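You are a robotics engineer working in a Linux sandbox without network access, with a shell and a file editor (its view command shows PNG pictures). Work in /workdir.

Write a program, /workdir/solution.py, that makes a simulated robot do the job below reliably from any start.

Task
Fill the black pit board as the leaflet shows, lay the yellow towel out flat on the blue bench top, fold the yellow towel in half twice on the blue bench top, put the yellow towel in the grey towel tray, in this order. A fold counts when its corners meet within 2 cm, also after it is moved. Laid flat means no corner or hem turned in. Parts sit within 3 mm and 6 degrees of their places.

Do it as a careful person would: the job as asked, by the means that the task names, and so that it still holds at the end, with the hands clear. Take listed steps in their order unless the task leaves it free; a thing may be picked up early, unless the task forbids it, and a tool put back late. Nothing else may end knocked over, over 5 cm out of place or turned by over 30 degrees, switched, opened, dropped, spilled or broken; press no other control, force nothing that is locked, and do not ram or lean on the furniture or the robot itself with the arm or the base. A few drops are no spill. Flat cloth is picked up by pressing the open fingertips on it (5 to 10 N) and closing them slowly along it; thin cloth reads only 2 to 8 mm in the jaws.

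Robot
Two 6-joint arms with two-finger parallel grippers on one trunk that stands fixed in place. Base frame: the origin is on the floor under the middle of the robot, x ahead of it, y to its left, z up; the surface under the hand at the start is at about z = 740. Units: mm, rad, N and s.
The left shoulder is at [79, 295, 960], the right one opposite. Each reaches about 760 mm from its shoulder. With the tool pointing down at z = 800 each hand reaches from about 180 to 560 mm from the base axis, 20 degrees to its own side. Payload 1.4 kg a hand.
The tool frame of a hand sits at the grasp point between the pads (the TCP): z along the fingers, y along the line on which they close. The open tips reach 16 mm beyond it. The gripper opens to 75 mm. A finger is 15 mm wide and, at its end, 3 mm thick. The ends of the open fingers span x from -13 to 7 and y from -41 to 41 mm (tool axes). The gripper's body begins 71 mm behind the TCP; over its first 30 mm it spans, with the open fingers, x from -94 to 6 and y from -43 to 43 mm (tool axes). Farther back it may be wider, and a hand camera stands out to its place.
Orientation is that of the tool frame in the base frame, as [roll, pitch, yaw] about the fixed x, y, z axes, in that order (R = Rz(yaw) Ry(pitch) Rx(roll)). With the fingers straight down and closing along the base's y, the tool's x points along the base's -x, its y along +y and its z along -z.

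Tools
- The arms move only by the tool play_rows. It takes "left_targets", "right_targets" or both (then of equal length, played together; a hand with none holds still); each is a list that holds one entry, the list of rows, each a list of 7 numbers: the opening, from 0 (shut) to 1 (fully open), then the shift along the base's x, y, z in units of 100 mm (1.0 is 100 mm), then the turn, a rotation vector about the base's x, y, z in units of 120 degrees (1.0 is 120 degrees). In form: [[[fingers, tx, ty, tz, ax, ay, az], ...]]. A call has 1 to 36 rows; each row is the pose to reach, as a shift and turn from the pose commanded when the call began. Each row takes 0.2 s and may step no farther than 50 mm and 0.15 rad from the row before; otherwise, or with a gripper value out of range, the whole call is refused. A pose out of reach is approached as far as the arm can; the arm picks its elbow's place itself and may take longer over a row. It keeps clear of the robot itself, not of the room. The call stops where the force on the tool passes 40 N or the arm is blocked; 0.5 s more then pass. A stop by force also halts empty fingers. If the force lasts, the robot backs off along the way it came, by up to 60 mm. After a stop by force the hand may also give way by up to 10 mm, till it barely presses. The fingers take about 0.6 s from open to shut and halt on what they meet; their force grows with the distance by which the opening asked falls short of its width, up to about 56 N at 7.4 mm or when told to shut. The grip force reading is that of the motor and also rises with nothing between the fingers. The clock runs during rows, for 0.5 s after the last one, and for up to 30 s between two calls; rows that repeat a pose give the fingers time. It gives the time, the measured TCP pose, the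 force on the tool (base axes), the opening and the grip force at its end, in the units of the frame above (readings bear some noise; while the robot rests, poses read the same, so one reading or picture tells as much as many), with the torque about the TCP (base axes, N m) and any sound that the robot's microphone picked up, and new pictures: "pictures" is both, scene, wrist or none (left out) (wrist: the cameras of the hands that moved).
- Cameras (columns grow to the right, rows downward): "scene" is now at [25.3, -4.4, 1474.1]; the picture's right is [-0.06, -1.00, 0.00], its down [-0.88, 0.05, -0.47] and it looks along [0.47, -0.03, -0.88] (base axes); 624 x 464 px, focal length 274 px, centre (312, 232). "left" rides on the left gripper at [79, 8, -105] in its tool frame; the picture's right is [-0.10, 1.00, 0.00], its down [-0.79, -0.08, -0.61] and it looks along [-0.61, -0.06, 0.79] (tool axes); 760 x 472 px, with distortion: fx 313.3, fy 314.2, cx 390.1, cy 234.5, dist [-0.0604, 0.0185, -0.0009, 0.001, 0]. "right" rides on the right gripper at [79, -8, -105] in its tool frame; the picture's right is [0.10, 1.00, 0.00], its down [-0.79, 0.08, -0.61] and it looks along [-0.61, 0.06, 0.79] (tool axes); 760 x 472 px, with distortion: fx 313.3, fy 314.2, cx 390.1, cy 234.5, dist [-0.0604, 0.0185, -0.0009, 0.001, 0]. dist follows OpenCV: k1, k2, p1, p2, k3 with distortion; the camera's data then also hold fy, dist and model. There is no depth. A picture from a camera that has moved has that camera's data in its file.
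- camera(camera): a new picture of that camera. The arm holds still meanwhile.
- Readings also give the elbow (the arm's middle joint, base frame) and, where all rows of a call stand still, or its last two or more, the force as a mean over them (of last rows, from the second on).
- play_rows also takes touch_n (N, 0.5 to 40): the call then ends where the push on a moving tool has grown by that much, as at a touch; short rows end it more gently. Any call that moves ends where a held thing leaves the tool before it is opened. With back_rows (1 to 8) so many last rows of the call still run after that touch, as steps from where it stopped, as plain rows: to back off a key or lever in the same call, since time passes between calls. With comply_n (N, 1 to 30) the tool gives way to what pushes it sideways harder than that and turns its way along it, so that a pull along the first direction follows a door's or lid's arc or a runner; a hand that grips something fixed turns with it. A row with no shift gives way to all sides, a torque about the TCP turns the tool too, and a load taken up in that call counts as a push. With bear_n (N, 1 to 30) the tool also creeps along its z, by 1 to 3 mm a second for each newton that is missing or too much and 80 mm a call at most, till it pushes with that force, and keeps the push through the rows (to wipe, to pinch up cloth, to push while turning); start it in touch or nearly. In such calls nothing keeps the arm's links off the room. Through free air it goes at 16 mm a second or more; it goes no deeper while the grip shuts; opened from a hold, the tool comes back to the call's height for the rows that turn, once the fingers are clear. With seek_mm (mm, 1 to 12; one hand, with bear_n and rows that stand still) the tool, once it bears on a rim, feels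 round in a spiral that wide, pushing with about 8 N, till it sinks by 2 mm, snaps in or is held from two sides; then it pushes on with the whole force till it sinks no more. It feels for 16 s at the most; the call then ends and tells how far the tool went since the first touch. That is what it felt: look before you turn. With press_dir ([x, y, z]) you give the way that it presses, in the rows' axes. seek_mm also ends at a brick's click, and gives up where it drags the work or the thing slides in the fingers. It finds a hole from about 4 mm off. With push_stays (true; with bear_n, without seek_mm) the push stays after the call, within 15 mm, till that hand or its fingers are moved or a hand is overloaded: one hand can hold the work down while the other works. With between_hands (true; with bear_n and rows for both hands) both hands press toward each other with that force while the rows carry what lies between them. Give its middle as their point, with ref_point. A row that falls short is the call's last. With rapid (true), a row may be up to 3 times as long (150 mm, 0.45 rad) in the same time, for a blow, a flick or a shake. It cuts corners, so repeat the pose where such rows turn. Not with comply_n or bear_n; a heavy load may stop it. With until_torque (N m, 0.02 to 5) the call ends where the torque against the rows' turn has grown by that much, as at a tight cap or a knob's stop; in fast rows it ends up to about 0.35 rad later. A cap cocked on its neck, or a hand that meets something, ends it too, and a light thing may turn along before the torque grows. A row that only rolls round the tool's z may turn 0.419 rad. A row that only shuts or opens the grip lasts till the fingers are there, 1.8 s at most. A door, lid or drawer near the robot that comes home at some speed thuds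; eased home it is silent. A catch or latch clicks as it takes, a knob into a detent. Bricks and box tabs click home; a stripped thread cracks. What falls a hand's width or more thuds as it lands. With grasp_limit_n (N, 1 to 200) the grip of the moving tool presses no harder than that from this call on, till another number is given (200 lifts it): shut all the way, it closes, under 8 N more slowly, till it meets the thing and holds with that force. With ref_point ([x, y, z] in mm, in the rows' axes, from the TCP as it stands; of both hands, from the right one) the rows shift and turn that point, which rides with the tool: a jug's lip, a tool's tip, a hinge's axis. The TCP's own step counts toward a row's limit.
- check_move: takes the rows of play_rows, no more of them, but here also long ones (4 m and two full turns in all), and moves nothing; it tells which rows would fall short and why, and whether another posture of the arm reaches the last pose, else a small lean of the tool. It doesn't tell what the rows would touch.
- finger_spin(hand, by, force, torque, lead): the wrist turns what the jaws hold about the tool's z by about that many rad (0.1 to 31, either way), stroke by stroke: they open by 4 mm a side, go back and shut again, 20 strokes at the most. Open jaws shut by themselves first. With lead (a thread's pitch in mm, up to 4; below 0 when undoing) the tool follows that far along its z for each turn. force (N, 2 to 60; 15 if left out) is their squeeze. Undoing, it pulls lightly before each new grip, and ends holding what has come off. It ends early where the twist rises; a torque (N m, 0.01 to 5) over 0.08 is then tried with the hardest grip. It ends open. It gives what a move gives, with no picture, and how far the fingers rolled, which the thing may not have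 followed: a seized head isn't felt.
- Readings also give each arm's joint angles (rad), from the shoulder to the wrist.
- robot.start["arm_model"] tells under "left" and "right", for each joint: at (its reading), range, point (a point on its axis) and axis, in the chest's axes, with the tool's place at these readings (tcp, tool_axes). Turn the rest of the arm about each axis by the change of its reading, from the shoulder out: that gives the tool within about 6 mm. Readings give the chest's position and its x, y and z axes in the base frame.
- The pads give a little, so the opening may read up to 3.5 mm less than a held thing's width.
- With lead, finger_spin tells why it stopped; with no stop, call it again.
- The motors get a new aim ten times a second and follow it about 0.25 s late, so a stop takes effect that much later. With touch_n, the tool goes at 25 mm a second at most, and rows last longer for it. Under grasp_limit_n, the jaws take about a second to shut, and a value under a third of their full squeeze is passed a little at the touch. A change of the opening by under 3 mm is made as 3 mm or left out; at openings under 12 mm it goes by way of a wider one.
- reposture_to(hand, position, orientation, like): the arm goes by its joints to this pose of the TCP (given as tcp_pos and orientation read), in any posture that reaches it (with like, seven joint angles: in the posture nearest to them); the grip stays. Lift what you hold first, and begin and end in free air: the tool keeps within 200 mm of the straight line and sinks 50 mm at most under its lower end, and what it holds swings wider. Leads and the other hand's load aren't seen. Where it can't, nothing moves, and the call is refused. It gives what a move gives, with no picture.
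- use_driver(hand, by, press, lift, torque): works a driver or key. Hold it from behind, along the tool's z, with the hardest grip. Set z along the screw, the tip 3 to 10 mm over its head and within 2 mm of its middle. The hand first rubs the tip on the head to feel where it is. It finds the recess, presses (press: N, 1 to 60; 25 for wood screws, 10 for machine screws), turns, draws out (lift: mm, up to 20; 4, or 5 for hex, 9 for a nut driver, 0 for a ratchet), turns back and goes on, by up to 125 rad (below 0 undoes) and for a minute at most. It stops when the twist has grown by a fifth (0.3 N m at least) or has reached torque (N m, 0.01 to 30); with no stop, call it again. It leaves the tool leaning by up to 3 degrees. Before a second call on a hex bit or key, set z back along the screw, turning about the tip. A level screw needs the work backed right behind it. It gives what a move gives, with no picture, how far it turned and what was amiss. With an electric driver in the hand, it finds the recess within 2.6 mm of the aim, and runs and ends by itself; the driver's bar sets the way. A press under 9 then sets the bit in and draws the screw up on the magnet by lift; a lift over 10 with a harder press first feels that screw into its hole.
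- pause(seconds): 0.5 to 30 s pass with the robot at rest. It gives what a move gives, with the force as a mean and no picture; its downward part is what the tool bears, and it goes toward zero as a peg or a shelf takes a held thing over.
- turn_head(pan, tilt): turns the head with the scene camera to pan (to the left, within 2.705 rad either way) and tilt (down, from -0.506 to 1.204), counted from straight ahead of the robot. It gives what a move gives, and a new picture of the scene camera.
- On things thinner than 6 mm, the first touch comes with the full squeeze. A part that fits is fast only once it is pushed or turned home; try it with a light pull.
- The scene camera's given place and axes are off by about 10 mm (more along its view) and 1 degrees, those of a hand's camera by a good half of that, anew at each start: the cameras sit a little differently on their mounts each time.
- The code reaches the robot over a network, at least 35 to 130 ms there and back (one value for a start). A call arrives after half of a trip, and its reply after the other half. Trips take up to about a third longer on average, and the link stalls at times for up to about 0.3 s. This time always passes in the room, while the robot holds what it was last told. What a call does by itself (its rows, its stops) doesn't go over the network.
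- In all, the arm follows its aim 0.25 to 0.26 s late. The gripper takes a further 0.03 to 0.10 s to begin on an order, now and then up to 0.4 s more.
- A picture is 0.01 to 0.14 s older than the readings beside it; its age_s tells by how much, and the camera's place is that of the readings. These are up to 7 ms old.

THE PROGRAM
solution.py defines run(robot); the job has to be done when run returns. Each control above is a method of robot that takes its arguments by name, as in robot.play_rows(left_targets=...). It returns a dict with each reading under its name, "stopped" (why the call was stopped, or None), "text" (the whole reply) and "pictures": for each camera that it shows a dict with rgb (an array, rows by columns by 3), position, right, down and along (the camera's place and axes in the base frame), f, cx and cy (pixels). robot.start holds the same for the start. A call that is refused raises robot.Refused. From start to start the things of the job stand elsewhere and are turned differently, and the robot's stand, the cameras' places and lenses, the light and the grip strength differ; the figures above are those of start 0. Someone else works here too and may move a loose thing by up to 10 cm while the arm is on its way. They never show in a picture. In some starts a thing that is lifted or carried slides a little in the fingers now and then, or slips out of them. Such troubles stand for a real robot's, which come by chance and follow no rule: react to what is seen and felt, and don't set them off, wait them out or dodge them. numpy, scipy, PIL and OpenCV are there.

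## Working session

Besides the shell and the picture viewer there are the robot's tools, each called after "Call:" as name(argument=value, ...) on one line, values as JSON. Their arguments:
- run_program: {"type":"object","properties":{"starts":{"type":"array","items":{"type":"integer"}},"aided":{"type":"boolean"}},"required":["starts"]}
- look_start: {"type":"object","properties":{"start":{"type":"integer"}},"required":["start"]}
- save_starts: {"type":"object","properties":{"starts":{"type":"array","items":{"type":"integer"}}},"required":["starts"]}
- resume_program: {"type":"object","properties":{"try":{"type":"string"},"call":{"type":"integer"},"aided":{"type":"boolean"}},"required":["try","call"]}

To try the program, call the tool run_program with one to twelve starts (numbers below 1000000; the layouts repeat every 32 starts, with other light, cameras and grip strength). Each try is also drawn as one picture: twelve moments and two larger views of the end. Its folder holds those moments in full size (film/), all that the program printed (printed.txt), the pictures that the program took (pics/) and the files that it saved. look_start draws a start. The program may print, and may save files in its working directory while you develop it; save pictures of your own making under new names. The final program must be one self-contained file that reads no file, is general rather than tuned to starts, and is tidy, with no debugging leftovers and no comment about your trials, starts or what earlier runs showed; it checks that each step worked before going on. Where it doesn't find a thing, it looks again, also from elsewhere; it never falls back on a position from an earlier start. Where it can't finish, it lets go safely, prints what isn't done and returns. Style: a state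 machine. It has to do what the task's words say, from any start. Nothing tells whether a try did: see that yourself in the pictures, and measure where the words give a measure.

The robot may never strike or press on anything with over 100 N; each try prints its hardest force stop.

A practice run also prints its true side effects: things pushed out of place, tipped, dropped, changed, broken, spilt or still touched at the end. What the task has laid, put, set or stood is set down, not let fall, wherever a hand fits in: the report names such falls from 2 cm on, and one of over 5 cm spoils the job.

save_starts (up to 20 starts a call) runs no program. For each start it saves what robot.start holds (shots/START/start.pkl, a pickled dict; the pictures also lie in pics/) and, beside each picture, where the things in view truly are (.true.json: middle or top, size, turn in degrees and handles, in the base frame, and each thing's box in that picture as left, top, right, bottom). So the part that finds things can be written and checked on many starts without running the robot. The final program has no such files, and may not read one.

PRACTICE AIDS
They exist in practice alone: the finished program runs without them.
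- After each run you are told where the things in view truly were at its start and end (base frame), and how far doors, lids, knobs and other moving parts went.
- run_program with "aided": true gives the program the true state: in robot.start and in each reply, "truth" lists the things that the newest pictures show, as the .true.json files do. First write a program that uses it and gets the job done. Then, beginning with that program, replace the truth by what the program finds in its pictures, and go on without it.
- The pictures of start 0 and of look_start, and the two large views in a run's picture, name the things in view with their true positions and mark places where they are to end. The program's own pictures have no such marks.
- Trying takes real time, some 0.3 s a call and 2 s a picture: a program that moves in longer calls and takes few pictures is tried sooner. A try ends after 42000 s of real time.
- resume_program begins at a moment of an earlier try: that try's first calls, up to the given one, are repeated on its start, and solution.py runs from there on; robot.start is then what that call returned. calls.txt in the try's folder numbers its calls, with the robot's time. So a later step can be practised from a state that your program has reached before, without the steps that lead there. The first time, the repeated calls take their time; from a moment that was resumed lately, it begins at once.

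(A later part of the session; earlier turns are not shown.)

```bash
cd /workdir; ls; ls src dev tmp runs; wc -l src/* dev/*
```

```text
dev
pics
runs
shots
solution.py
src
start0
tmp
dev:
ex1.py
ex2.py
ex3.py
kin0.py
lib.py
mont.py

runs:
002_start1
004_start1
005_start17
005_start2
005_start26
006_start0

src:
10_geometry.py
20_kinematics.py
30_vision.py
40_models.py

tmp:
a.png
b.png
board.py
boardP.npy
cal.pkl
cal.py
cal2.py
cal3.py
fing.py
geo.py
m0.png
m1.png
m2.png
m3.png
mont.py
t.py
  102 src/10_geometry.py
   43 src/20_kinematics.py
  236 src/30_vision.py
   30 src/40_models.py
   23 dev/ex1.py
   26 dev/ex2.py
   23 dev/ex3.py
   78 dev/kin0.py
   36 dev/lib.py
   12 dev/mont.py
  609 total
```

```bash
cd /workdir; cat src/10_geometry.py src/20_kinematics.py
```

```text
import itertools
import math

import cv2
import numpy as np
from scipy.optimize import least_squares
from scipy.spatial import ConvexHull
from scipy.spatial.transform import Rotation

BENCH = 740.0
BENCH_SIZE = (680.0, 1280.0)
SIDE = {"left": 1, "right": -1}
OTHER = {"left": "right", "right": "left"}
UP = np.array([0.0, 0.0, 1.0])
rad = math.radians
norm = np.linalg.norm
inv = np.linalg.inv


class Trouble(Exception):
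    """A step has not worked; the state machine decides what follows."""


# ---------------------------------------------------------------- geometry


def rx(a):
    c, s = math.cos(a), math.sin(a)
    return np.array([[1, 0, 0], [0, c, -s], [0, s, c]])


def ry(a):
    c, s = math.cos(a), math.sin(a)
    return np.array([[c, 0, s], [0, 1, 0], [-s, 0, c]])


def rz(a):
    c, s = math.cos(a), math.sin(a)
    return np.array([[c, -s, 0], [s, c, 0], [0, 0, 1]])


def rotm(vector):
    return cv2.Rodrigues(np.array(vector, float))[0]


def rotvec(R):
    return Rotation.from_matrix(R).as_rotvec()


def pose(p=(0, 0, 0), R=None):
    T = np.eye(4)
    T[:3, 3] = p
    if R is not None:
        T[:3, :3] = R
    return T


def apply(T, points):
    return np.asarray(points, float) @ T[:3, :3].T + T[:3, 3]


def shifted(T, by):
    return pose(T[:3, 3] + by, T[:3, :3])


def nudged(T, d):
    """T after a small shift d[:3] and turn d[3:], both in its own axes."""
    return T @ pose(d[:3], rotm(d[3:]))


def offset(A, B):
    """The d for which nudged(A, d) is B."""
    E = inv(A) @ B
    return np.r_[E[:3, 3], rotvec(E[:3, :3])]


def unit(v):
    v = np.asarray(v, float)
    return v / np.maximum(norm(v, axis=-1, keepdims=True), 1e-9)


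def wrap(angle, period=2 * math.pi):
    return (angle + period / 2) % period - period / 2


def bearing(v):
    return math.atan2(v[1], v[0])


def level(angle):
    return np.array([math.cos(angle), math.sin(angle), 0.0])


def at_height(p, z):
    return np.array([p[0], p[1], z], float)


def tool(p, heading, lean=0.0):
    """Tool pose with a level closing line; the fingers lean along heading, away from the camera."""
    return pose(p, rz(heading) @ ry(math.pi - lean))


# ---------------------------------------------------------------- arm kinematics

UPPER_ARM, FOREARM, BEND = 264.0, math.hypot(60, 245), math.atan2(60, 245)
LINKS = np.array([[20, 0, 0], [0, 0, 264], [-60, 0, 245], [0, 0, 74.1], [0, 0, 0], [44, 0, 166.3]], float)
LOWEST = np.array([-1.9, -1.536, 0.3, -1.536, -1.536, -2.059])
HIGHEST = np.array([1.9, 2.059, 3.054, 1.536, 1.536, 2.059])


def shoulder(hand):
    return np.array([60.0, 300.0 * SIDE[hand], 960.0])


def frames(hand, angles):
    """The frame at the end of each link; the last is the tool's."""
    T, result = pose(shoulder(hand)), []
    for turn, angle, link in zip((rz, ry, ry, ry, rx, rz), angles, LINKS):
        T = T @ pose(R=turn(angle)) @ pose(link)
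        result.append(T)
    return result


def angles_for(hand, T):
    """Joint angles for a tool pose with the elbow up; the elbow is negative where it is too far."""
    wrist = apply(T, -LINKS[5]) - shoulder(hand)
    swing = bearing(wrist)
    M = rz(-swing) @ T[:3, :3]
    pitch = wrap(math.atan2(M[0, 2], M[2, 2]) - math.pi) + math.pi
    out = math.hypot(*wrist[:2]) - 20 - LINKS[3, 2] * math.sin(pitch)
    up = wrist[2] - LINKS[3, 2] * math.cos(pitch)
    cosine = (out**2 + up**2 - UPPER_ARM**2 - FOREARM**2) / (2 * UPPER_ARM * FOREARM)
    fold = math.acos(max(cosine, -1)) if cosine <= 1 else 0.0
    lift = math.atan2(out, up) - math.atan2(FOREARM * math.sin(fold), UPPER_ARM + FOREARM * math.cos(fold))
    elbow = fold + BEND if cosine <= 1 else 1 - cosine
    yaw = math.asin(min(1, max(-1, -M[1, 2])))
    return np.array([swing, lift, elbow, pitch - lift - fold - BEND, yaw, math.atan2(M[1, 0], M[1, 1])])


def leeway(hand, T):
    """How far the joints are from their limits at a tool pose (rad)."""
    angles = angles_for(hand, T)
    return min((angles - LOWEST).min(), (HIGHEST - angles).min())
```

```bash
cd /workdir; cat src/30_vision.py src/40_models.py dev/lib.py dev/kin0.py
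```

```text
# ---------------------------------------------------------------- pictures and outline fitting


def tone(rgb):
    """Brightness and two colour ratios on a log scale, so that contrasts outlast the light."""
    log = np.log(np.asarray(rgb, np.float32) + 10)
    return np.stack([0.6 * log.mean(-1), log[..., 0] - log[..., 1], log[..., 2] - log[..., 1]], -1)


class Solid:
    """A convex piece of a thing. With no colour it only hides what lies behind it."""

    def __init__(self, points, colour=None, traced=True):
        points = np.array(points, float)
        hull = ConvexHull(points)
        self.points = points[hull.vertices]
        self.planes = np.unique(hull.equations.round(5), axis=0)
        self.centre = (self.points.min(0) + self.points.max(0)) / 2
        self.radius = norm(self.points - self.centre, axis=1).max()
        self.tone = np.full(3, np.nan) if colour is None else tone(colour)
        self.traced = traced and colour is not None

    def depth(self, origin, rays):
        """How far each unit ray runs till it meets the piece."""
        depth = np.full(len(rays), np.inf)
        middle = self.centre - origin
        near = np.flatnonzero(middle @ middle - (rays @ middle) ** 2 < self.radius**2)
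        if len(near):
            slope = rays[near] @ self.planes[:, :3].T
            reach = -(self.planes[:, :3] @ origin + self.planes[:, 3]) / np.where(slope == 0, 1e-12, slope)
            enter = np.where(slope < 0, reach, -np.inf).max(1)
            leave = np.where(slope >= 0, reach, np.inf).min(1)
            depth[near] = np.where((enter < leave) & (leave > 0), enter, np.inf)
        return depth


def turned(profile, colour, at=(0, 0), sides=36, traced=True):
    """An upright round or many-sided piece from (radius, height) pairs."""
    a = np.arange(sides) * 2 * math.pi / sides
    rings = [np.c_[at[0] + r * np.cos(a), at[1] + r * np.sin(a), np.full(sides, z)] for r, z in profile]
    return Solid(np.vstack(rings), colour, traced)


def block(xs, ys, zs, colour=None, traced=True):
    return Solid(list(itertools.product(xs, ys, zs)), colour, traced)


def first_hit(things, origin, rays):
    """Distance to, identity of and tone of what each ray meets among (solids, pose) pairs."""
    depth = np.full(len(rays), np.inf)
    which = np.zeros(len(rays), np.int64)
    tones = np.full((len(rays), 3), np.nan)
    for solids, T in things:
        start, along = (origin - T[:3, 3]) @ T[:3, :3], rays @ T[:3, :3]
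        for solid in solids:
            d = solid.depth(start, along)
            nearer = d < depth
            depth[nearer], which[nearer], tones[nearer] = d[nearer], id(solid), solid.tone
    return depth, which, tones


class View:
    """A picture, the pose of its camera, and the known things that it shows."""

    def __init__(self, picture, T, things=()):
        self.rgb = picture["rgb"].astype(np.float32)
        self.tones = tone(cv2.GaussianBlur(self.rgb, (0, 0), 0.7))
        self.size = np.array(self.rgb.shape[1::-1])
        self.focal = np.array([picture["f"], picture.get("fy", picture["f"])])
        self.centre = np.array([picture["cx"], picture["cy"]]) - 0.5
        self.dist = np.array(picture.get("dist", np.zeros(5)), float)
        self.T = T
        self.things = list(things)

    @property
    def eye(self):
        return self.T[:3, 3]

    def pixels(self, local):
        """Pixels of points given in the camera's axes."""
        xy = local[..., :2] / np.maximum(local[..., 2:], 1e-3)
        x, y = xy[..., 0], xy[..., 1]
        r2 = np.minimum(x * x + y * y, 3.0)
        k1, k2, p1, p2, k3 = self.dist
        bend = 1 + r2 * (k1 + r2 * (k2 + r2 * k3))
        u = x * bend + 2 * p1 * x * y + p2 * (r2 + 2 * x * x)
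        v = y * bend + 2 * p2 * x * y + p1 * (r2 + 2 * y * y)
        return np.stack([u, v], -1) * self.focal + self.centre

    def project(self, points):
        return self.pixels((np.asarray(points, float) - self.eye) @ self.T[:3, :3])

    def rays(self, uv):
        flat = ((np.asarray(uv, float) - self.centre) / self.focal).reshape(-1, 1, 2)
        xy = cv2.undistortPoints(flat, np.eye(3), self.dist).reshape(-1, 2)
        return (unit(np.c_[xy, np.ones(len(xy))]) @ self.T[:3, :3].T).reshape(np.shape(uv)[:-1] + (3,))

    def on_plane(self, uv, z):
        rays = self.rays(uv)
        return self.eye + rays * (z - self.eye[2]) / np.minimum(rays[..., 2:], -1e-3)

    def shows(self, uv, rim=3):
        return ((uv > rim) & (uv < self.size - 1 - rim)).all(-1)

    def sample(self, image, uv):
        return cv2.remap(image, uv.astype(np.float32), None, cv2.INTER_LINEAR, borderMode=cv2.BORDER_REPLICATE)


class Outline:
    """Points on the visible rims of a thing, with their normals and the contrast expected there."""

    def __init__(self, view, solids, T, spacing=3.5, behind=None, clear=2.0):
        to_camera = inv(view.T) @ T
        points, outward, owner = [np.zeros((0, 3))], [np.zeros((0, 2))], [np.zeros(0, np.int64)]
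        for solid in solids:
            local = apply(to_camera, solid.points)
            if not solid.traced or local[:, 2].min() < 8:
                continue
            flat = local[:, :2] / local[:, 2:] * view.focal[0]
            ring = cv2.convexHull(flat.astype(np.float32), returnPoints=False).ravel()
            ring = np.r_[ring, ring[0]]
            steps = np.diff(flat[ring], axis=0)
            run = np.r_[0, np.cumsum(norm(steps, axis=1))]
            s = np.arange(spacing / 2, run[-1], max(spacing, run[-1] / 300))
            k = np.searchsorted(run, s, "right") - 1
            share = ((s - run[k]) / (run[k + 1] - run[k]))[:, None]
            points.append(solid.points[ring[k]] * (1 - share) + solid.points[ring[k + 1]] * share)
            outward.append(unit(steps[k])[:, ::-1] * [1, -1])
            owner.append(np.full(len(s), id(solid)))
        points, outward, owner = np.vstack(points), np.vstack(outward), np.concatenate(owner)
        local = apply(to_camera, points)
        shown = view.shows(view.pixels(local), 5)
        points, outward, owner, local = points[shown], outward[shown], owner[shown], local[shown]
        aside = np.c_[outward, np.zeros(len(local))] * local[:, 2:] / view.focal[0]
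        rays = unit(np.vstack([local - aside, local + aside, local + clear * aside])) @ view.T[:3, :3].T
        depth, which, tones = first_hit(view.things + [(solids, T)], view.eye, rays)
        if behind is not None:
            tones[np.isinf(depth)] = tone(behind)
        inner, outer, beyond = tones.reshape(3, -1, 3)
        good = (which[: len(owner)] == owner) & (norm(inner - outer, axis=1) > 0.1) & ~np.isnan(beyond[:, 0])
        good &= depth.reshape(3, -1)[1] > norm(local, axis=1) - 6
        self.points, self.owner, self.contrast = points[good], owner[good], (inner - outer)[good]
        self.uv = view.pixels(local[good])
        along = view.pixels((local + aside[:, [1, 0, 2]] * [1, -1, 0])[good]) - self.uv
        self.normal = unit(along)[:, ::-1] * [-1, 1]

    def search(self, view, reach):
        """For each point, how far along its normal the expected contrast lies, and how clear it is."""
        if not len(self.uv):
            return np.zeros(0), np.zeros(0)
        s = np.arange(-reach - 3, reach + 3.01, 0.5)
        line = self.uv[:, None] + s[:, None] * self.normal[:, None]
        size = norm(self.contrast, axis=1)
        profile = np.einsum("nsc,nc->ns", view.sample(view.tones, line), self.contrast / size[:, None])
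        drop = (profile[:, :-6] - profile[:, 6:]) / np.minimum(size, 0.7)[:, None]
        peak = (drop[:, 3:-3] >= drop[:, 2:-4]) & (drop[:, 3:-3] > drop[:, 4:-2])
        strength = np.tanh(2.5 * drop[:, 3:-3]) * peak
        best = (strength * np.exp(-0.5 * (s[6:-6] / reach) ** 2)).argmax(1)
        found, clarity = s[6:-6][best], strength[np.arange(len(best)), best]
        fine = np.arange(-3, 3.01, 0.5)
        for _ in range(2):
            rgb = view.sample(view.rgb, self.uv[:, None] + (found[:, None] + fine)[..., None] * self.normal[:, None])
            slope = np.einsum("nsc,nc->ns", -np.diff(rgb, axis=1), unit(rgb[:, 2] - rgb[:, -3]))
            weight = np.maximum(slope, 0) ** 2 * np.exp(-0.5 * ((fine[1:] - 0.25) / 2) ** 2) + 1e-9
            found = found + weight @ (fine[1:] - 0.25) / weight.sum(1)
        return found, np.where(clarity > 0.3, clarity, 0)


def slopes(view, blur):
    """Half-size maps of the tones' slopes along columns and rows, with their size evened out."""
    small = cv2.GaussianBlur(cv2.pyrDown(view.tones), (0, 0), 0.7)
    both = np.dstack([cv2.Sobel(small, -1, 1, 0), cv2.Sobel(small, -1, 0, 1)]) / 8
    both /= norm(both, axis=2, keepdims=True) + 0.04
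    return cv2.GaussianBlur(both, (0, 0), blur)


def slide(view, solids, guesses, reach, behind=None, blur=1.0):
    """Slide the outline of each guessed pose over the picture; (score, pose) pairs, the best first."""
    r = int(reach / 2) + 1
    padded = np.pad(slopes(view, blur), ((r, r), (r, r), (0, 0)))
    grid = np.mgrid[-r : r + 1, -r : r + 1]
    fade = 1 - 0.15 * (grid**2).sum(0) / r**2
    results = []
    for T in guesses:
        outline = Outline(view, solids, T, 3.0, behind)
        if len(outline.uv) < 12:
            continue
        score = np.zeros((2 * r + 1, 2 * r + 1), np.float32)
        wanted = -(outline.normal[:, :, None] * unit(outline.contrast)[:, None]).reshape(-1, 6).astype(np.float32)
        picks = np.unique(np.linspace(0, len(wanted) - 1, 220).astype(int))
        for (u, v), w in zip((outline.uv[picks] / 2).round().astype(int), wanted[picks]):
            score += padded[v : v + 2 * r + 1, u : u + 2 * r + 1] @ w
        v, u = np.unravel_index((score * fade).argmax(), score.shape)
        middle = apply(T, outline.points.mean(0))
        before, after = unit(middle - view.eye), view.rays(view.project(middle) + 2.0 * np.array([u - r, v - r]))
        swing = pose(view.eye) @ pose(R=rotm(np.cross(before, after))) @ pose(-view.eye)
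        results.append((score[v, u] * fade[v, u] / (len(picks) + 10), swing @ T))
    return sorted(results, key=lambda result: -result[0])


class Fit:
    """The pose of a thing that best explains its outlines in some views.

    The prior is a pose and the spread, in its own axes, of three shifts (mm) and turns (degrees).
    """

    def __init__(self, views, solids, T, spread, prior=None, reaches=(8, 5, 3, 2, 2), behind=None):
        prior = T if prior is None else prior
        stiffness = np.diag(1 / (np.array(spread) * [1, 1, 1, rad(1), rad(1), rad(1)]) ** 2)
        self.T, self.share, self.count, self.cov, self.edges = T, 0.0, 0, inv(stiffness), []
        for reach in reaches:
            self.edges = []
            for view in views:
                outline = Outline(view, solids, self.T, behind=behind)
                found, clarity = outline.search(view, reach)
                self.edges.append((view, outline, outline.uv + found[:, None] * outline.normal, clarity))
            clarity = np.concatenate([edge[3] for edge in self.edges])
            if (clarity > 0).sum() < 8:
                self.share = 0.0
                return
            for _ in range(3):
                miss = self.misses(self.T)
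                steps = np.diag([0.01, 0.01, 0.01, 1e-4, 1e-4, 1e-4])
                J = np.array([(self.misses(nudged(self.T, d)) - miss) / d.sum() for d in steps]).T
                weight = clarity / (1 + (miss / (0.3 * reach)) ** 2) ** 2
                information = (J.T * weight) @ J + stiffness
                pull = J.T @ (weight * miss) - stiffness @ offset(self.T, prior)
                self.T = nudged(self.T, -np.linalg.solve(information, pull))
            agree = (abs(self.misses(self.T)) < 1.2) & (clarity > 0)
            self.share, self.count, self.cov = agree.mean(), int(agree.sum()), inv(information)

    def misses(self, T):
        parts = [((v.project(apply(T, o.points)) - uv) * o.normal).sum(1) for v, o, uv, _ in self.edges]
        return np.concatenate(parts)


# ---------------------------------------------------------------- the things and their shapes

BENCH_BLUE, BLACK, IVORY = (100, 120, 148), (42, 42, 42), (195, 190, 178)
RED, BLUE = (160, 35, 32), (38, 68, 135)
ORANGE, GREEN, GREY = (200, 90, 20), (35, 105, 45), (165, 165, 165)
ANY_BACKDROP = (130, 130, 140)

CAMERA_MOUNT = {
    "left": pose([79.2, 7.7, -104.3], rotm([-0.4964, -0.5474, 1.6017])),
    "right": pose([79.2, -7.7, -103.8], rotm([-0.5335, -0.4838, 1.4152])),
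}


def finger_pieces(colour):
    knee = [[7.3, 6.7, -12.2], [7.3, 1.0, -12.2], [-21.0, 0.2, -2.4], [-17.0, 4.2, -2.4]]
    tip = [[6.5, 2.5, 15.8], [5.4, 0.1, 16.4], [-5.2, 0.0, 15.8], [-5.2, 1.5, 15.8]]
    root = [[8.3, 20.6, -48.0], [-43.0, 1.8, -27.2], [8.3, 22, -55], [8.3, 2, -55], [-56, 3, -55], [-56, 20, -55]]
    return {s: [Solid(np.array(knee + end) * [1, s, 1], colour) for end in (tip, root)] for s in (1, -1)}


FINGER_MASKS = finger_pieces(None)
FINGERS = finger_pieces(BLACK)
PALM = [block((-94, 10), (-75, 75), (-90, -46))]


def gripper(T, width, fingers=FINGER_MASKS):
    """The gripper at tool pose T as (solids, pose) pairs."""
    return [(PALM, T)] + [(fingers[s], T @ pose([0, s * width / 2, 0])) for s in (1, -1)]


import glob, pickle, json, time, os, sys
for _f in sorted(glob.glob('/workdir/src/[0-9]*.py')):
    exec(compile(open(_f).read(), _f, 'exec'))
np.set_printoptions(precision=2, suppress=True, linewidth=170)
def given(pic): return pose(pic['position'], Rotation.from_matrix(np.array([pic['right'],pic['down'],pic['along']]).T).as_matrix())
def read_pose(d,h): return pose(d[h+'_tcp_pos'],Rotation.from_euler('xyz',d[h+'_orientation']).as_matrix())
def draw(view, fits, scale=2, crop=True):
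    im=cv2.resize(view.rgb[...,::-1].astype(np.uint8),None,fx=scale,fy=scale,interpolation=cv2.INTER_CUBIC); allp=[]
    for f in fits:
        for v,o,uv,cl in f.edges:
            if v is not view: continue
            pr=v.project(apply(f.T,o.points)); ok=(abs(((pr-uv)*o.normal).sum(1))<1.2)&(cl>0); allp.append(pr)
            for p,k in zip(pr,ok): cv2.circle(im,tuple(np.round(((p+.5)*scale-.5)*4).astype(int).tolist()),4,(0,255,0) if k else (255,0,255),-1,cv2.LINE_AA,2)
    if crop and allp and len(np.vstack(allp)):
        a=np.vstack(allp);lo=np.maximum((a.min(0)-15)*scale,0).astype(int);hi=((a.max(0)+15)*scale).astype(int);im=im[lo[1]:hi[1],lo[0]:hi[0]]
    return im[::-1,::-1].copy() if view.size[0]==760 else im
def sheet(ims,out,cols,w,h):
    rows=-(-len(ims)//cols);M=np.zeros((rows*h,cols*w,3),np.uint8)
    for k,i in enumerate(ims):
        s=min(w/i.shape[1],h/i.shape[0]);i=cv2.resize(i,(max(1,int(i.shape[1]*s)),max(1,int(i.shape[0]*s))),interpolation=cv2.INTER_AREA if s<1 else cv2.INTER_CUBIC)
        M[k//cols*h:k//cols*h+i.shape[0],k%cols*w:k%cols*w+i.shape[1]]=i
    cv2.imwrite(out,M)
def hull_dist(view,solid_pts,T,uv_flat):
    l=apply(inv(view.T)@T,solid_pts);f=l[:,:2]/l[:,2:]*view.focal[0]
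    r=cv2.convexHull(f.astype(np.float32),returnPoints=False).ravel();a=f[r];n=unit(np.roll(a,-1,0)-a)[:,::-1]*[1,-1]
    return (uv_flat@n.T-(a*n).sum(1)).max(1)
def flat_of(view,uv):
    l=view.rays(uv)@view.T[:3,:3];return l[:,:2]/l[:,2:]*view.focal[0]
def finger_solids(w): return [Solid(p.points+[0,s*w/2,0],BLACK) for s in (1,-1) for p in FINGERS[s]]+PALM
def mount_of(h,pics):
    """camera pose in the tool frame from pictures of equal opening"""
    V=[View(p,CAMERA_MOUNT[h]) for p,w in pics];S=finger_solids(pics[0][1])
    G=[pose(-CAMERA_MOUNT[h][:3,2]*d) for d in range(-30,36,5)]
    T0=max((slide(v,S,G,50,behind=ANY_BACKDROP)[0] for v in V[:3]),key=lambda a:a[0])[1]
    f=Fit(V,S,pose(T0[:3,3]),[8,8,10,.3,.3,.3],prior=np.eye(4),reaches=(12,8,5,3,2),behind=ANY_BACKDROP)
    return inv(f.T)@CAMERA_MOUNT[h],f
import math, pickle
import numpy as np
from scipy.spatial.transform import Rotation as Rot

def rx(a): c,s=math.cos(a),math.sin(a); return np.array([[1,0,0],[0,c,-s],[0,s,c]])
def ry(a): c,s=math.cos(a),math.sin(a); return np.array([[c,0,s],[0,1,0],[-s,0,c]])
def rz(a): c,s=math.cos(a),math.sin(a); return np.array([[c,-s,0],[s,c,0],[0,0,1]])
def rotvec(R): return Rot.from_matrix(R).as_rotvec()
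def rotm(v): return Rot.from_rotvec(v).as_matrix()
SIDE={'left':1,'right':-1}
L1=264.0; L2=math.hypot(60,245); BEND=math.atan2(60,245)
def base(h): return np.array([60.0,300.0*SIDE[h],960.0])
def canon(h,q):
    s=-SIDE[h]
    return np.array([s*q[0],q[1],q[3],q[4],s*(q[5]-math.pi/2),s*q[6]])
def fk(h,a):
    R=rz(a[0]); p=base(h)+R@[20,0,0]
    R=R@ry(a[1]); p=p+R@[0,0,L1]
    R=R@ry(a[2]); p=p+R@[-60,0,245]
    R=R@ry(a[3]); p=p+R@[0,0,74.1]
    R=R@rx(a[4])@rz(a[5]); p=p+R@[44,0,166.3]
    return p,R
def ik(h,p,R):
    w=p-R@[44,0,166.3]-base(h)
    a1=math.atan2(w[1],w[0]); M=rz(-a1)@R
    a5=math.asin(max(-1,min(1,-M[1,2]))); pitch=math.atan2(M[0,2],M[2,2]); a6=math.atan2(M[1,0],M[1,1])
    if pitch<-0.5: pitch+=2*math.pi
    r=math.hypot(w[0],w[1])-20-74.1*math.sin(pitch); z=w[2]-74.1*math.cos(pitch)
    d=math.hypot(r,z); c=(d*d-L1*L1-L2*L2)/(2*L1*L2)
    if abs(c)>1: return None
    e=math.acos(c); a2=math.atan2(r,z)-math.atan2(L2*math.sin(e),L1+L2*math.cos(e)); a3=e+BEND
    return np.array([a1,a2,a3,pitch-a2-a3,a5,a6])
LO=np.array([-2.5,-1.536,BEND,-1.536,-1.536,-2.059]);HI=np.array([2.5,2.059,3.054,1.536,1.536,2.059])
def margin(h,p,R):
    a=ik(h,p,R)
    return -1 if a is None else float(min((a-LO).min(),(HI-a).min()))
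def tool(yaw,tilt=0.0):
    """yaw: heading (away from the camera side); tilt: fingers lean toward heading."""
    return rz(yaw)@ry(math.pi-tilt)
class Arms:
    def __init__(s,robot):
        s.r=robot; s.last=robot.start; s.log=[]
        s.cmd={h:s.pose(h) for h in SIDE}; s.grip={h:1.0 for h in SIDE}
    def pose(s,h,d=None):
        d=d or s.last
        return np.array(d[h+'_tcp_pos']),Rot.from_euler('xyz',d[h+'_orientation']).as_matrix()
    def path(s,h,p,R,step=40,turn=0.13):
        p0,R0=s.cmd[h]; p=np.array(p,float); v=rotvec(R@R0.T)
        n=max(1,math.ceil(max(np.linalg.norm(p-p0)/step,np.linalg.norm(v)/turn)))
        return [(p0+(p-p0)*k/n,rotm(v*k/n)@R0) for k in range(1,n+1)]
    def play(s,paths,grip=None,pictures='none',**kw):
        n=max(len(v) for v in paths.values())
        if grip: s.grip.update(grip)
        for i in range(0,n,36):
            arg={}
            for h,v in paths.items():
                p0,R0=s.cmd[h]; v=(v+[v[-1]]*n)[i:min(n,i+36)]
                arg[h+'_targets']=[[[s.grip[h],*map(float,(p-p0)/100),*map(float,rotvec(R@R0.T)/(2*math.pi/3))] for p,R in v]]
                s.cmd[h]=v[-1]
            s.last=s.r.play_rows(pictures=pictures if i+36>=n else 'none',**arg,**kw)
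            s.log.append((dict(s.cmd),s.last))
            if s.last['stopped']: say("STOP",s.last["stopped"]); break
        return s.last
    def go(s,h,p,R,grip=None,hold=0,step=40,**kw):
        v=s.path(h,p,R,step)
        m=min(margin(h,*x) for x in v)
        if m<0: say('margin',h,m,p)
        d=s.play({h:v+[v[-1]]*hold},None if grip is None else {h:grip},**kw)
        q,Q=s.pose(h)
        say(h,"t",d['time'],'cmd',np.round(p,1),'err',np.round(q-p,1),np.round(np.degrees(rotvec(Q@R.T)),1),'F',d[h+'_ft_force'],'w',d[h+'_gripper_width'])
        return d
    def save(s,name='log.pkl'):
        pickle.dump(s.log,open(name,'wb'))
import time
_t0=time.time()
def say(*a):
    with open('log.txt','a') as f: print('%.0f'%(time.time()-_t0),*a,file=f)
D=math.radians
```

View /workdir/start0/pics/000_scene.png

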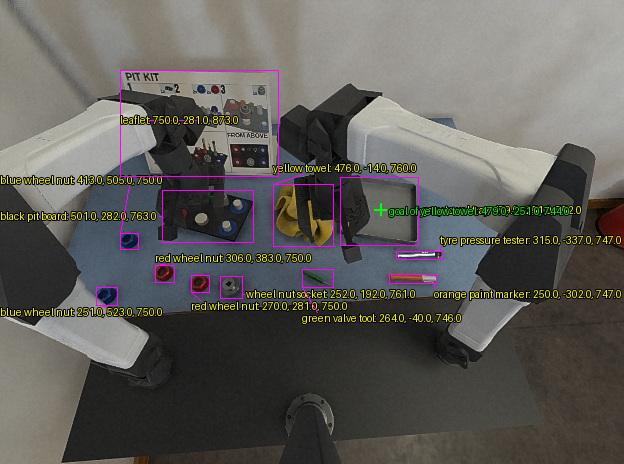

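```bash
cd /workdir; cat tmp/board.py; echo ------; cat tmp/cal2.py; echo -----; cat tmp/cal.py; ls runs/004_start1 runs/004_start1/pics; cat shots/0/pics/*scene*.true.json 2>/dev/null | head -80; ls shots/0 shots/0/pics
```

```text
exec(open('dev/lib.py').read())
from scipy.sparse import lil_matrix
from scipy.optimize._numdiff import approx_derivative
names='t bev bev2 dr pr ph pc sr sh sc r1 th tc py sy tx ty'.split()
P0=np.array([12,1,1,27,12,25,2.5,17.8,17,2.5,12,34,1.5,40,-38,38,42.])
def ring(prof,at):
    a=np.arange(36)*2*np.pi/36;return np.vstack([np.c_[at[0]+r*np.cos(a),at[1]+r*np.sin(a),np.full(36,z)] for r,z in prof])
def pts(P):
    t,bev,bev2,dr,pr,ph,pc,sr,sh,sc,r1,th,tc,py,sy,tx,ty=P
    bx=lambda b,z:[[i*(118-b),j*(74-b),z] for i in(-1,1) for j in(-1,1)]
    o=[(np.array(bx(bev,t)+bx(0,t-2)+bx(0,2)+bx(bev2,0)),BLACK)]
    for x,c in((-84,RED),(84,BLUE)):
        for y in(py,-py): o+=[(ring([(dr,t),(dr,t+.2)],(x,y)),c),(ring([(pr,t),(pr,t+ph-pc),(pr-pc,t+ph)],(x,y)),IVORY)]
    o+=[(ring([(sr,t),(sr,t+sh-sc),(sr-sc,t+sh)],(0,sy)),IVORY)]
    for x,c in((-tx,ORANGE),(0,GREEN),(tx,GREY)): o+=[(ring([(r1,t),(r1,t+th-tc),(r1-tc,t+th)],(x,ty)),c)]
    return o
data=[]
for s in (26,17,2):
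    L=pickle.load(open(f'runs/005_start{s}/log.pkl','rb'))
    b=[t for _,d in L for t in d.get('truth',[]) if t['name']=='black pit board'][0];B=pose([*b['centre'][:2],740],rz(rad(b['yaw'])))
    for h in SIDE:
        ds=[(k,d) for k,(_,d) in enumerate(L) if h in d.get('pictures',{})][2:]
        M,f=mount_of(h,[(d['pictures'][h],75.) for _,d in ds[:8]]);print(s,h,f.share,M[:3,3])
        for k,d in ds:
            T=read_pose(d,h);data.append(dict(s=s,h=h,d={a:b for a,b in d.items() if a!='pictures'},prev=L[k-1][1][h+'_joint angles'],cmd=L[k][0][h],M=M,B=B,v=View(d['pictures'][h],T@M,gripper(T,75)),T=None))
P=P0.copy()
for it in range(3):
    S=[Solid(x,c) for x,c in pts(P)];t0=time.time()
    for e in data:
        if e['T'] is None or e['f'].share<.6:
            G=[e['B']@pose([0,0,dz],rz(rad(a))) for a in(-5,0,5) for dz in (-12,0,12)];r=slide(e['v'],S,G,60,BENCH_BLUE)
            e['T']=r[0][1] if r else e['B']
        e['f']=Fit([e['v']],S,e['T'],[30,30,30,5,5,5],reaches=(10,6,4,3,2) if it==0 else (5,3,2),behind=BENCH_BLUE);e['T']=e['f'].T
    print(time.time()-t0,np.percentile([e['f'].share for e in data],[5,25,50,75,95]))
    G=[e for e in data if e['f'].share>np.median([e['f'].share for e in data])][::2]
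    obs=[]
    for e in G:
        v,o,uv,cl=e['f'].edges[0];fl=flat_of(v,uv);obs.append([fl[(o.owner==id(x))&(cl>0)] for x in S])
    def res(x):
        X=pts(x[:17]);r=[hull_dist(e['v'],p,nudged(e['T'],d),f) for e,fl,d in zip(G,obs,x[17:].reshape(-1,6)) for (p,_),f in zip(X,fl) if len(f)]
        e=np.concatenate(r);return np.sign(e)*np.sqrt(.49*np.log1p(e*e/.49))
    x0=np.r_[P,np.zeros(6*len(G))];Sp=lil_matrix((len(res(x0)),len(x0)),dtype=int);Sp[:,:17]=1;i=0
    for c,fl in enumerate(obs): k=sum(map(len,fl));Sp[i:i+k,17+6*c:23+6*c]=1;i+=k
    r=least_squares(res,x0,jac=lambda x:approx_derivative(res,x,method='2-point',abs_step=1e-4,sparsity=Sp).toarray(),x_scale='jac',max_nfev=10)
    P=r.x[:17];print(dict(zip(names,P.round(2).tolist())),np.median(abs(r.fun)))

sheet([draw(e['v'],[e['f']]) for e in data[3::17]],'tmp/a.png',3,500,350)
pickle.dump([dict(s=e['s'],h=e['h'],d=e['d'],prev=e['prev'],cmd=e['cmd'],M=e['M'],B=e['B'],T=e['T'],share=e['f'].share,count=e['f'].count,cov=e['f'].cov) for e in data],open('tmp/cal.pkl','wb'))
------
exec(open('dev/lib.py').read())
C=pickle.load(open('tmp/cal.pkl','rb'))
def grav(h,a):
    F=frames(h,a);O=[pose(shoulder(h))]+F
    ax=[UP,F[0][:3,1],F[1][:3,1],F[2][:3,1],F[3][:3,0],F[5][:3,2]]
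    com=[(F[0][:3,3]+F[1][:3,3])/2,(F[1][:3,3]+F[2][:3,3])/2,(F[2][:3,3]+F[3][:3,3])/2,F[3][:3,3],apply(F[5],[-40,0,-100])];m=[1.4,1.0,.45,.4,.75]
    return np.array([sum(mk*9.81e-3*np.cross(c-O[j][:3,3],-UP)@ax[j] for k,(c,mk) in enumerate(zip(com,m)) if k+1>=j) for j in range(6)])
def canon(h,q): s=-SIDE[h];return np.array([s*q[0],q[1],q[3],q[4],s*(q[5]-math.pi/2),s*q[6]])
for s in (26,17,2):
  for h in SIDE:
    E=[e for e in C if e['s']==s and e['h']==h and e['share']>.8]
    for e in E:
        Tr=read_pose(e['d'],h);e['a']=canon(h,e['d'][h+'_joint angles']);e['g']=grav(h,e['a']);e['dir']=np.tanh((canon(h,e['d'][h+'_joint angles'])-canon(h,e['prev']))/.01)
        e['Bc']=pose([-1.1,0,2.9])@inv(Tr)@e['T'];e['W']=np.linalg.cholesky(inv(e['cov']*.25+np.diag([.1,.1,.1,5e-4,5e-4,5e-4])**2)).T
    for mode in ('off+g+bl+mount',):
        def res(x,raw=False):
            r=[]
            for e in E:
                T=pose(shoulder(h))@nudged(np.eye(4),x[27:33]*[1,1,1,rad(1),rad(1),rad(1)])@pose(-shoulder(h))@frames(h,e['a']+np.radians(x[:6]+x[6:12]*e['g']+x[12:18]*e['dir']))[-1]
                T=nudged(T,x[21:27]*[1,1,1,rad(1),rad(1),rad(1)]);B=e['B']@pose([x[18],x[19],0],rz(rad(x[20])))
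                d=offset(T@e['Bc'],B)
                r.append(np.r_[(T@e['Bc']@inv(B)@T)[:3,3]-T[:3,3],np.degrees(d[3:])] if raw else e['W']@d)
            if raw: return np.array(r)
            sg=np.r_[[3]*6,[1 if '+g' in mode else 1e-4]*6,[1 if 'bl' in mode else 1e-4]*6,.4,.4,.3,np.array([1,1,2,.4,.4,.4])*(1 if 'mount' in mode else 1e-3),np.array([2,2,2,.4,.4,.4])*(1 if 'base' in mode else 1e-3)]
            return np.r_[np.ravel(r),x/sg]
        r=least_squares(res,np.zeros(33),loss='soft_l1',f_scale=3);x=r.x
        print(s,h,mode,'rms',np.sqrt((res(x,True)**2).mean(0)),'' if mode!='off+g+bl+mount' else f'\n   off {x[:6]} g {x[7:11]} bl {x[12:18]} mount {x[21:27]}')
print(np.mean([e['g'] for e in E],0),np.std([e['g'] for e in E],0))
-----
exec(open('dev/lib.py').read())
C=pickle.load(open('tmp/cal.pkl','rb'))
for s in (26,17,2):
  for h in SIDE:
    E=[e for e in C if e['s']==s and e['h']==h and e['share']>.8];rows=[]
    for e in E:
        Tr=read_pose(e['d'],h);Tt=e['B']@inv(e['T'])@Tr
        e['a']=angles_for(h,Tr);e['Tt']=Tt;e['Tr']=Tr
        rows.append(np.r_[Tt[:3,3]-Tr[:3,3],np.degrees(rotvec(Tt[:3,:3]@Tr[:3,:3].T)),np.degrees(offset(Tr,Tt)[3:]),np.degrees(angles_for(h,Tt)-e['a'])])
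    rows=np.array(rows);print(s,h,len(E));print(' mean',rows.mean(0));print(' std ',rows.std(0))
    if s==2 and h=='left':
        for e,r in zip(E,rows): print(e['a'],r[[0,1,2,9,10,11,12,13,14]])
runs/004_start1:
calls.txt
film
film.png
log.pkl
pics
printed.txt
solution.py

runs/004_start1/pics:
000_left.json
000_left.png
000_right.json
000_right.png
000_scene.json
000_scene.png
002_left.json
002_left.png
002_scene.json
002_scene.png
003_left.json
003_left.png
004_left.json
004_left.png
005_left.json
005_left.png
007_left.json
007_left.png
008_left.json
008_left.png
009_left.json
009_left.png
011_left.json
011_left.png
012_left.json
012_left.png
013_left.json
013_left.png
015_right.json
015_right.png
016_right.json
016_right.png
020_right.json
020_right.png
020_scene.json
020_scene.png
{"time_s": 0.0, "things": [{"name": "black pit board", "centre": [501.0, 282.0, 763.0], "size": [236.0, 148.0, 46.0], "yaw": -110.0, "tilt": 0, "foot_top_z": [740.0, 786.0], "box": [162, 190, 253, 242]}, {"name": "red wheel nut", "centre": [270.0, 281.0, 750.0], "size": [46.0, 46.0, 20.0], "yaw": -126.0, "tilt": 0, "foot_top_z": [740.0, 760.0], "box": [191, 275, 209, 292]}, {"name": "red wheel nut", "centre": [306.0, 383.0, 750.0], "size": [46.0, 46.0, 20.0], "yaw": -76.0, "tilt": 0, "foot_top_z": [740.0, 760.0], "box": [155, 265, 174, 282]}, {"name": "blue wheel nut", "centre": [413.0, 505.0, 750.0], "size": [46.0, 46.0, 20.0], "yaw": 158.0, "tilt": 0, "foot_top_z": [740.0, 760.0], "box": [120, 233, 138, 249]}, {"name": "blue wheel nut", "centre": [251.0, 523.0, 750.0], "size": [46.0, 46.0, 20.0], "yaw": -13.0, "tilt": 0, "foot_top_z": [740.0, 760.0], "box": [96, 287, 117, 305]}, {"name": "wheel nut socket", "centre": [252.0, 192.0, 761.0], "size": [50.0, 51.0, 42.0], "yaw": -31.0, "tilt":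 0, "foot_top_z": [740.0, 782.0], "box": [220, 276, 242, 298]}, {"name": "orange paint marker", "centre": [250.0, -302.0, 747.0], "size": [16.0, 18.0, 126.0], "yaw": -7.0, "tilt": 90, "foot_top_z": [735.0, 759.0], "box": [389, 274, 436, 283]}, {"name": "green valve tool", "centre": [264.0, -40.0, 746.0], "size": [13.0, 13.0, 92.0], "yaw": 139.0, "tilt": 90, "foot_top_z": [740.0, 753.0], "box": [302, 269, 333, 287]}, {"name": "tyre pressure tester", "centre": [315.0, -337.0, 747.0], "size": [17.0, 23.0, 128.0], "yaw": -7.0, "tilt": 89, "foot_top_z": [735.0, 759.0], "box": [396, 251, 442, 259]}, {"name": "yellow towel", "centre": [476.0, -14.0, 760.0], "corners": [[375.0, -74.0, 758.0], [583.0, -130.0, 743.0], [582.0, 43.0, 759.0], [430.0, 68.0, 752.0]], "top_z": 804.0, "own_corners": [[446.0, 18.0, 743.0], [364.0, -53.0, 743.0], [583.0, -130.0, 743.0], [488.0, 82.0, 764.0]], "lies_open": 0.41, "box": [273, 184, 333, 246]}, {"name": "tray", "top": [479.0, -251.0, 744.0], "size": [220.0, 210.0], "yaw": -103.0}, {"name": "grey towel tray", "centre": [479.0, -251.0, 752.0], "size": [226.0, 216.0, 25.0], "yaw": -103.0, "tilt": 0, "foot_top_z": [740.0, 765.0], "box": [340, 177, 418, 245]}, {"name": "leaflet", "centre": [750.0, 281.0, 873.0], "size": [420.0, 193.0, 265.0], "yaw": -95.0, "tilt": 0, "foot_top_z": [740.0, 1005.0], "box": [120, 70, 278, 176]}]}shots/0:
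pics
start.pkl

shots/0/pics:
000_left.json
000_left.png
000_left.true.json
000_right.json
000_right.png
000_right.true.json
000_scene.json
000_scene.png
000_scene.true.json
```

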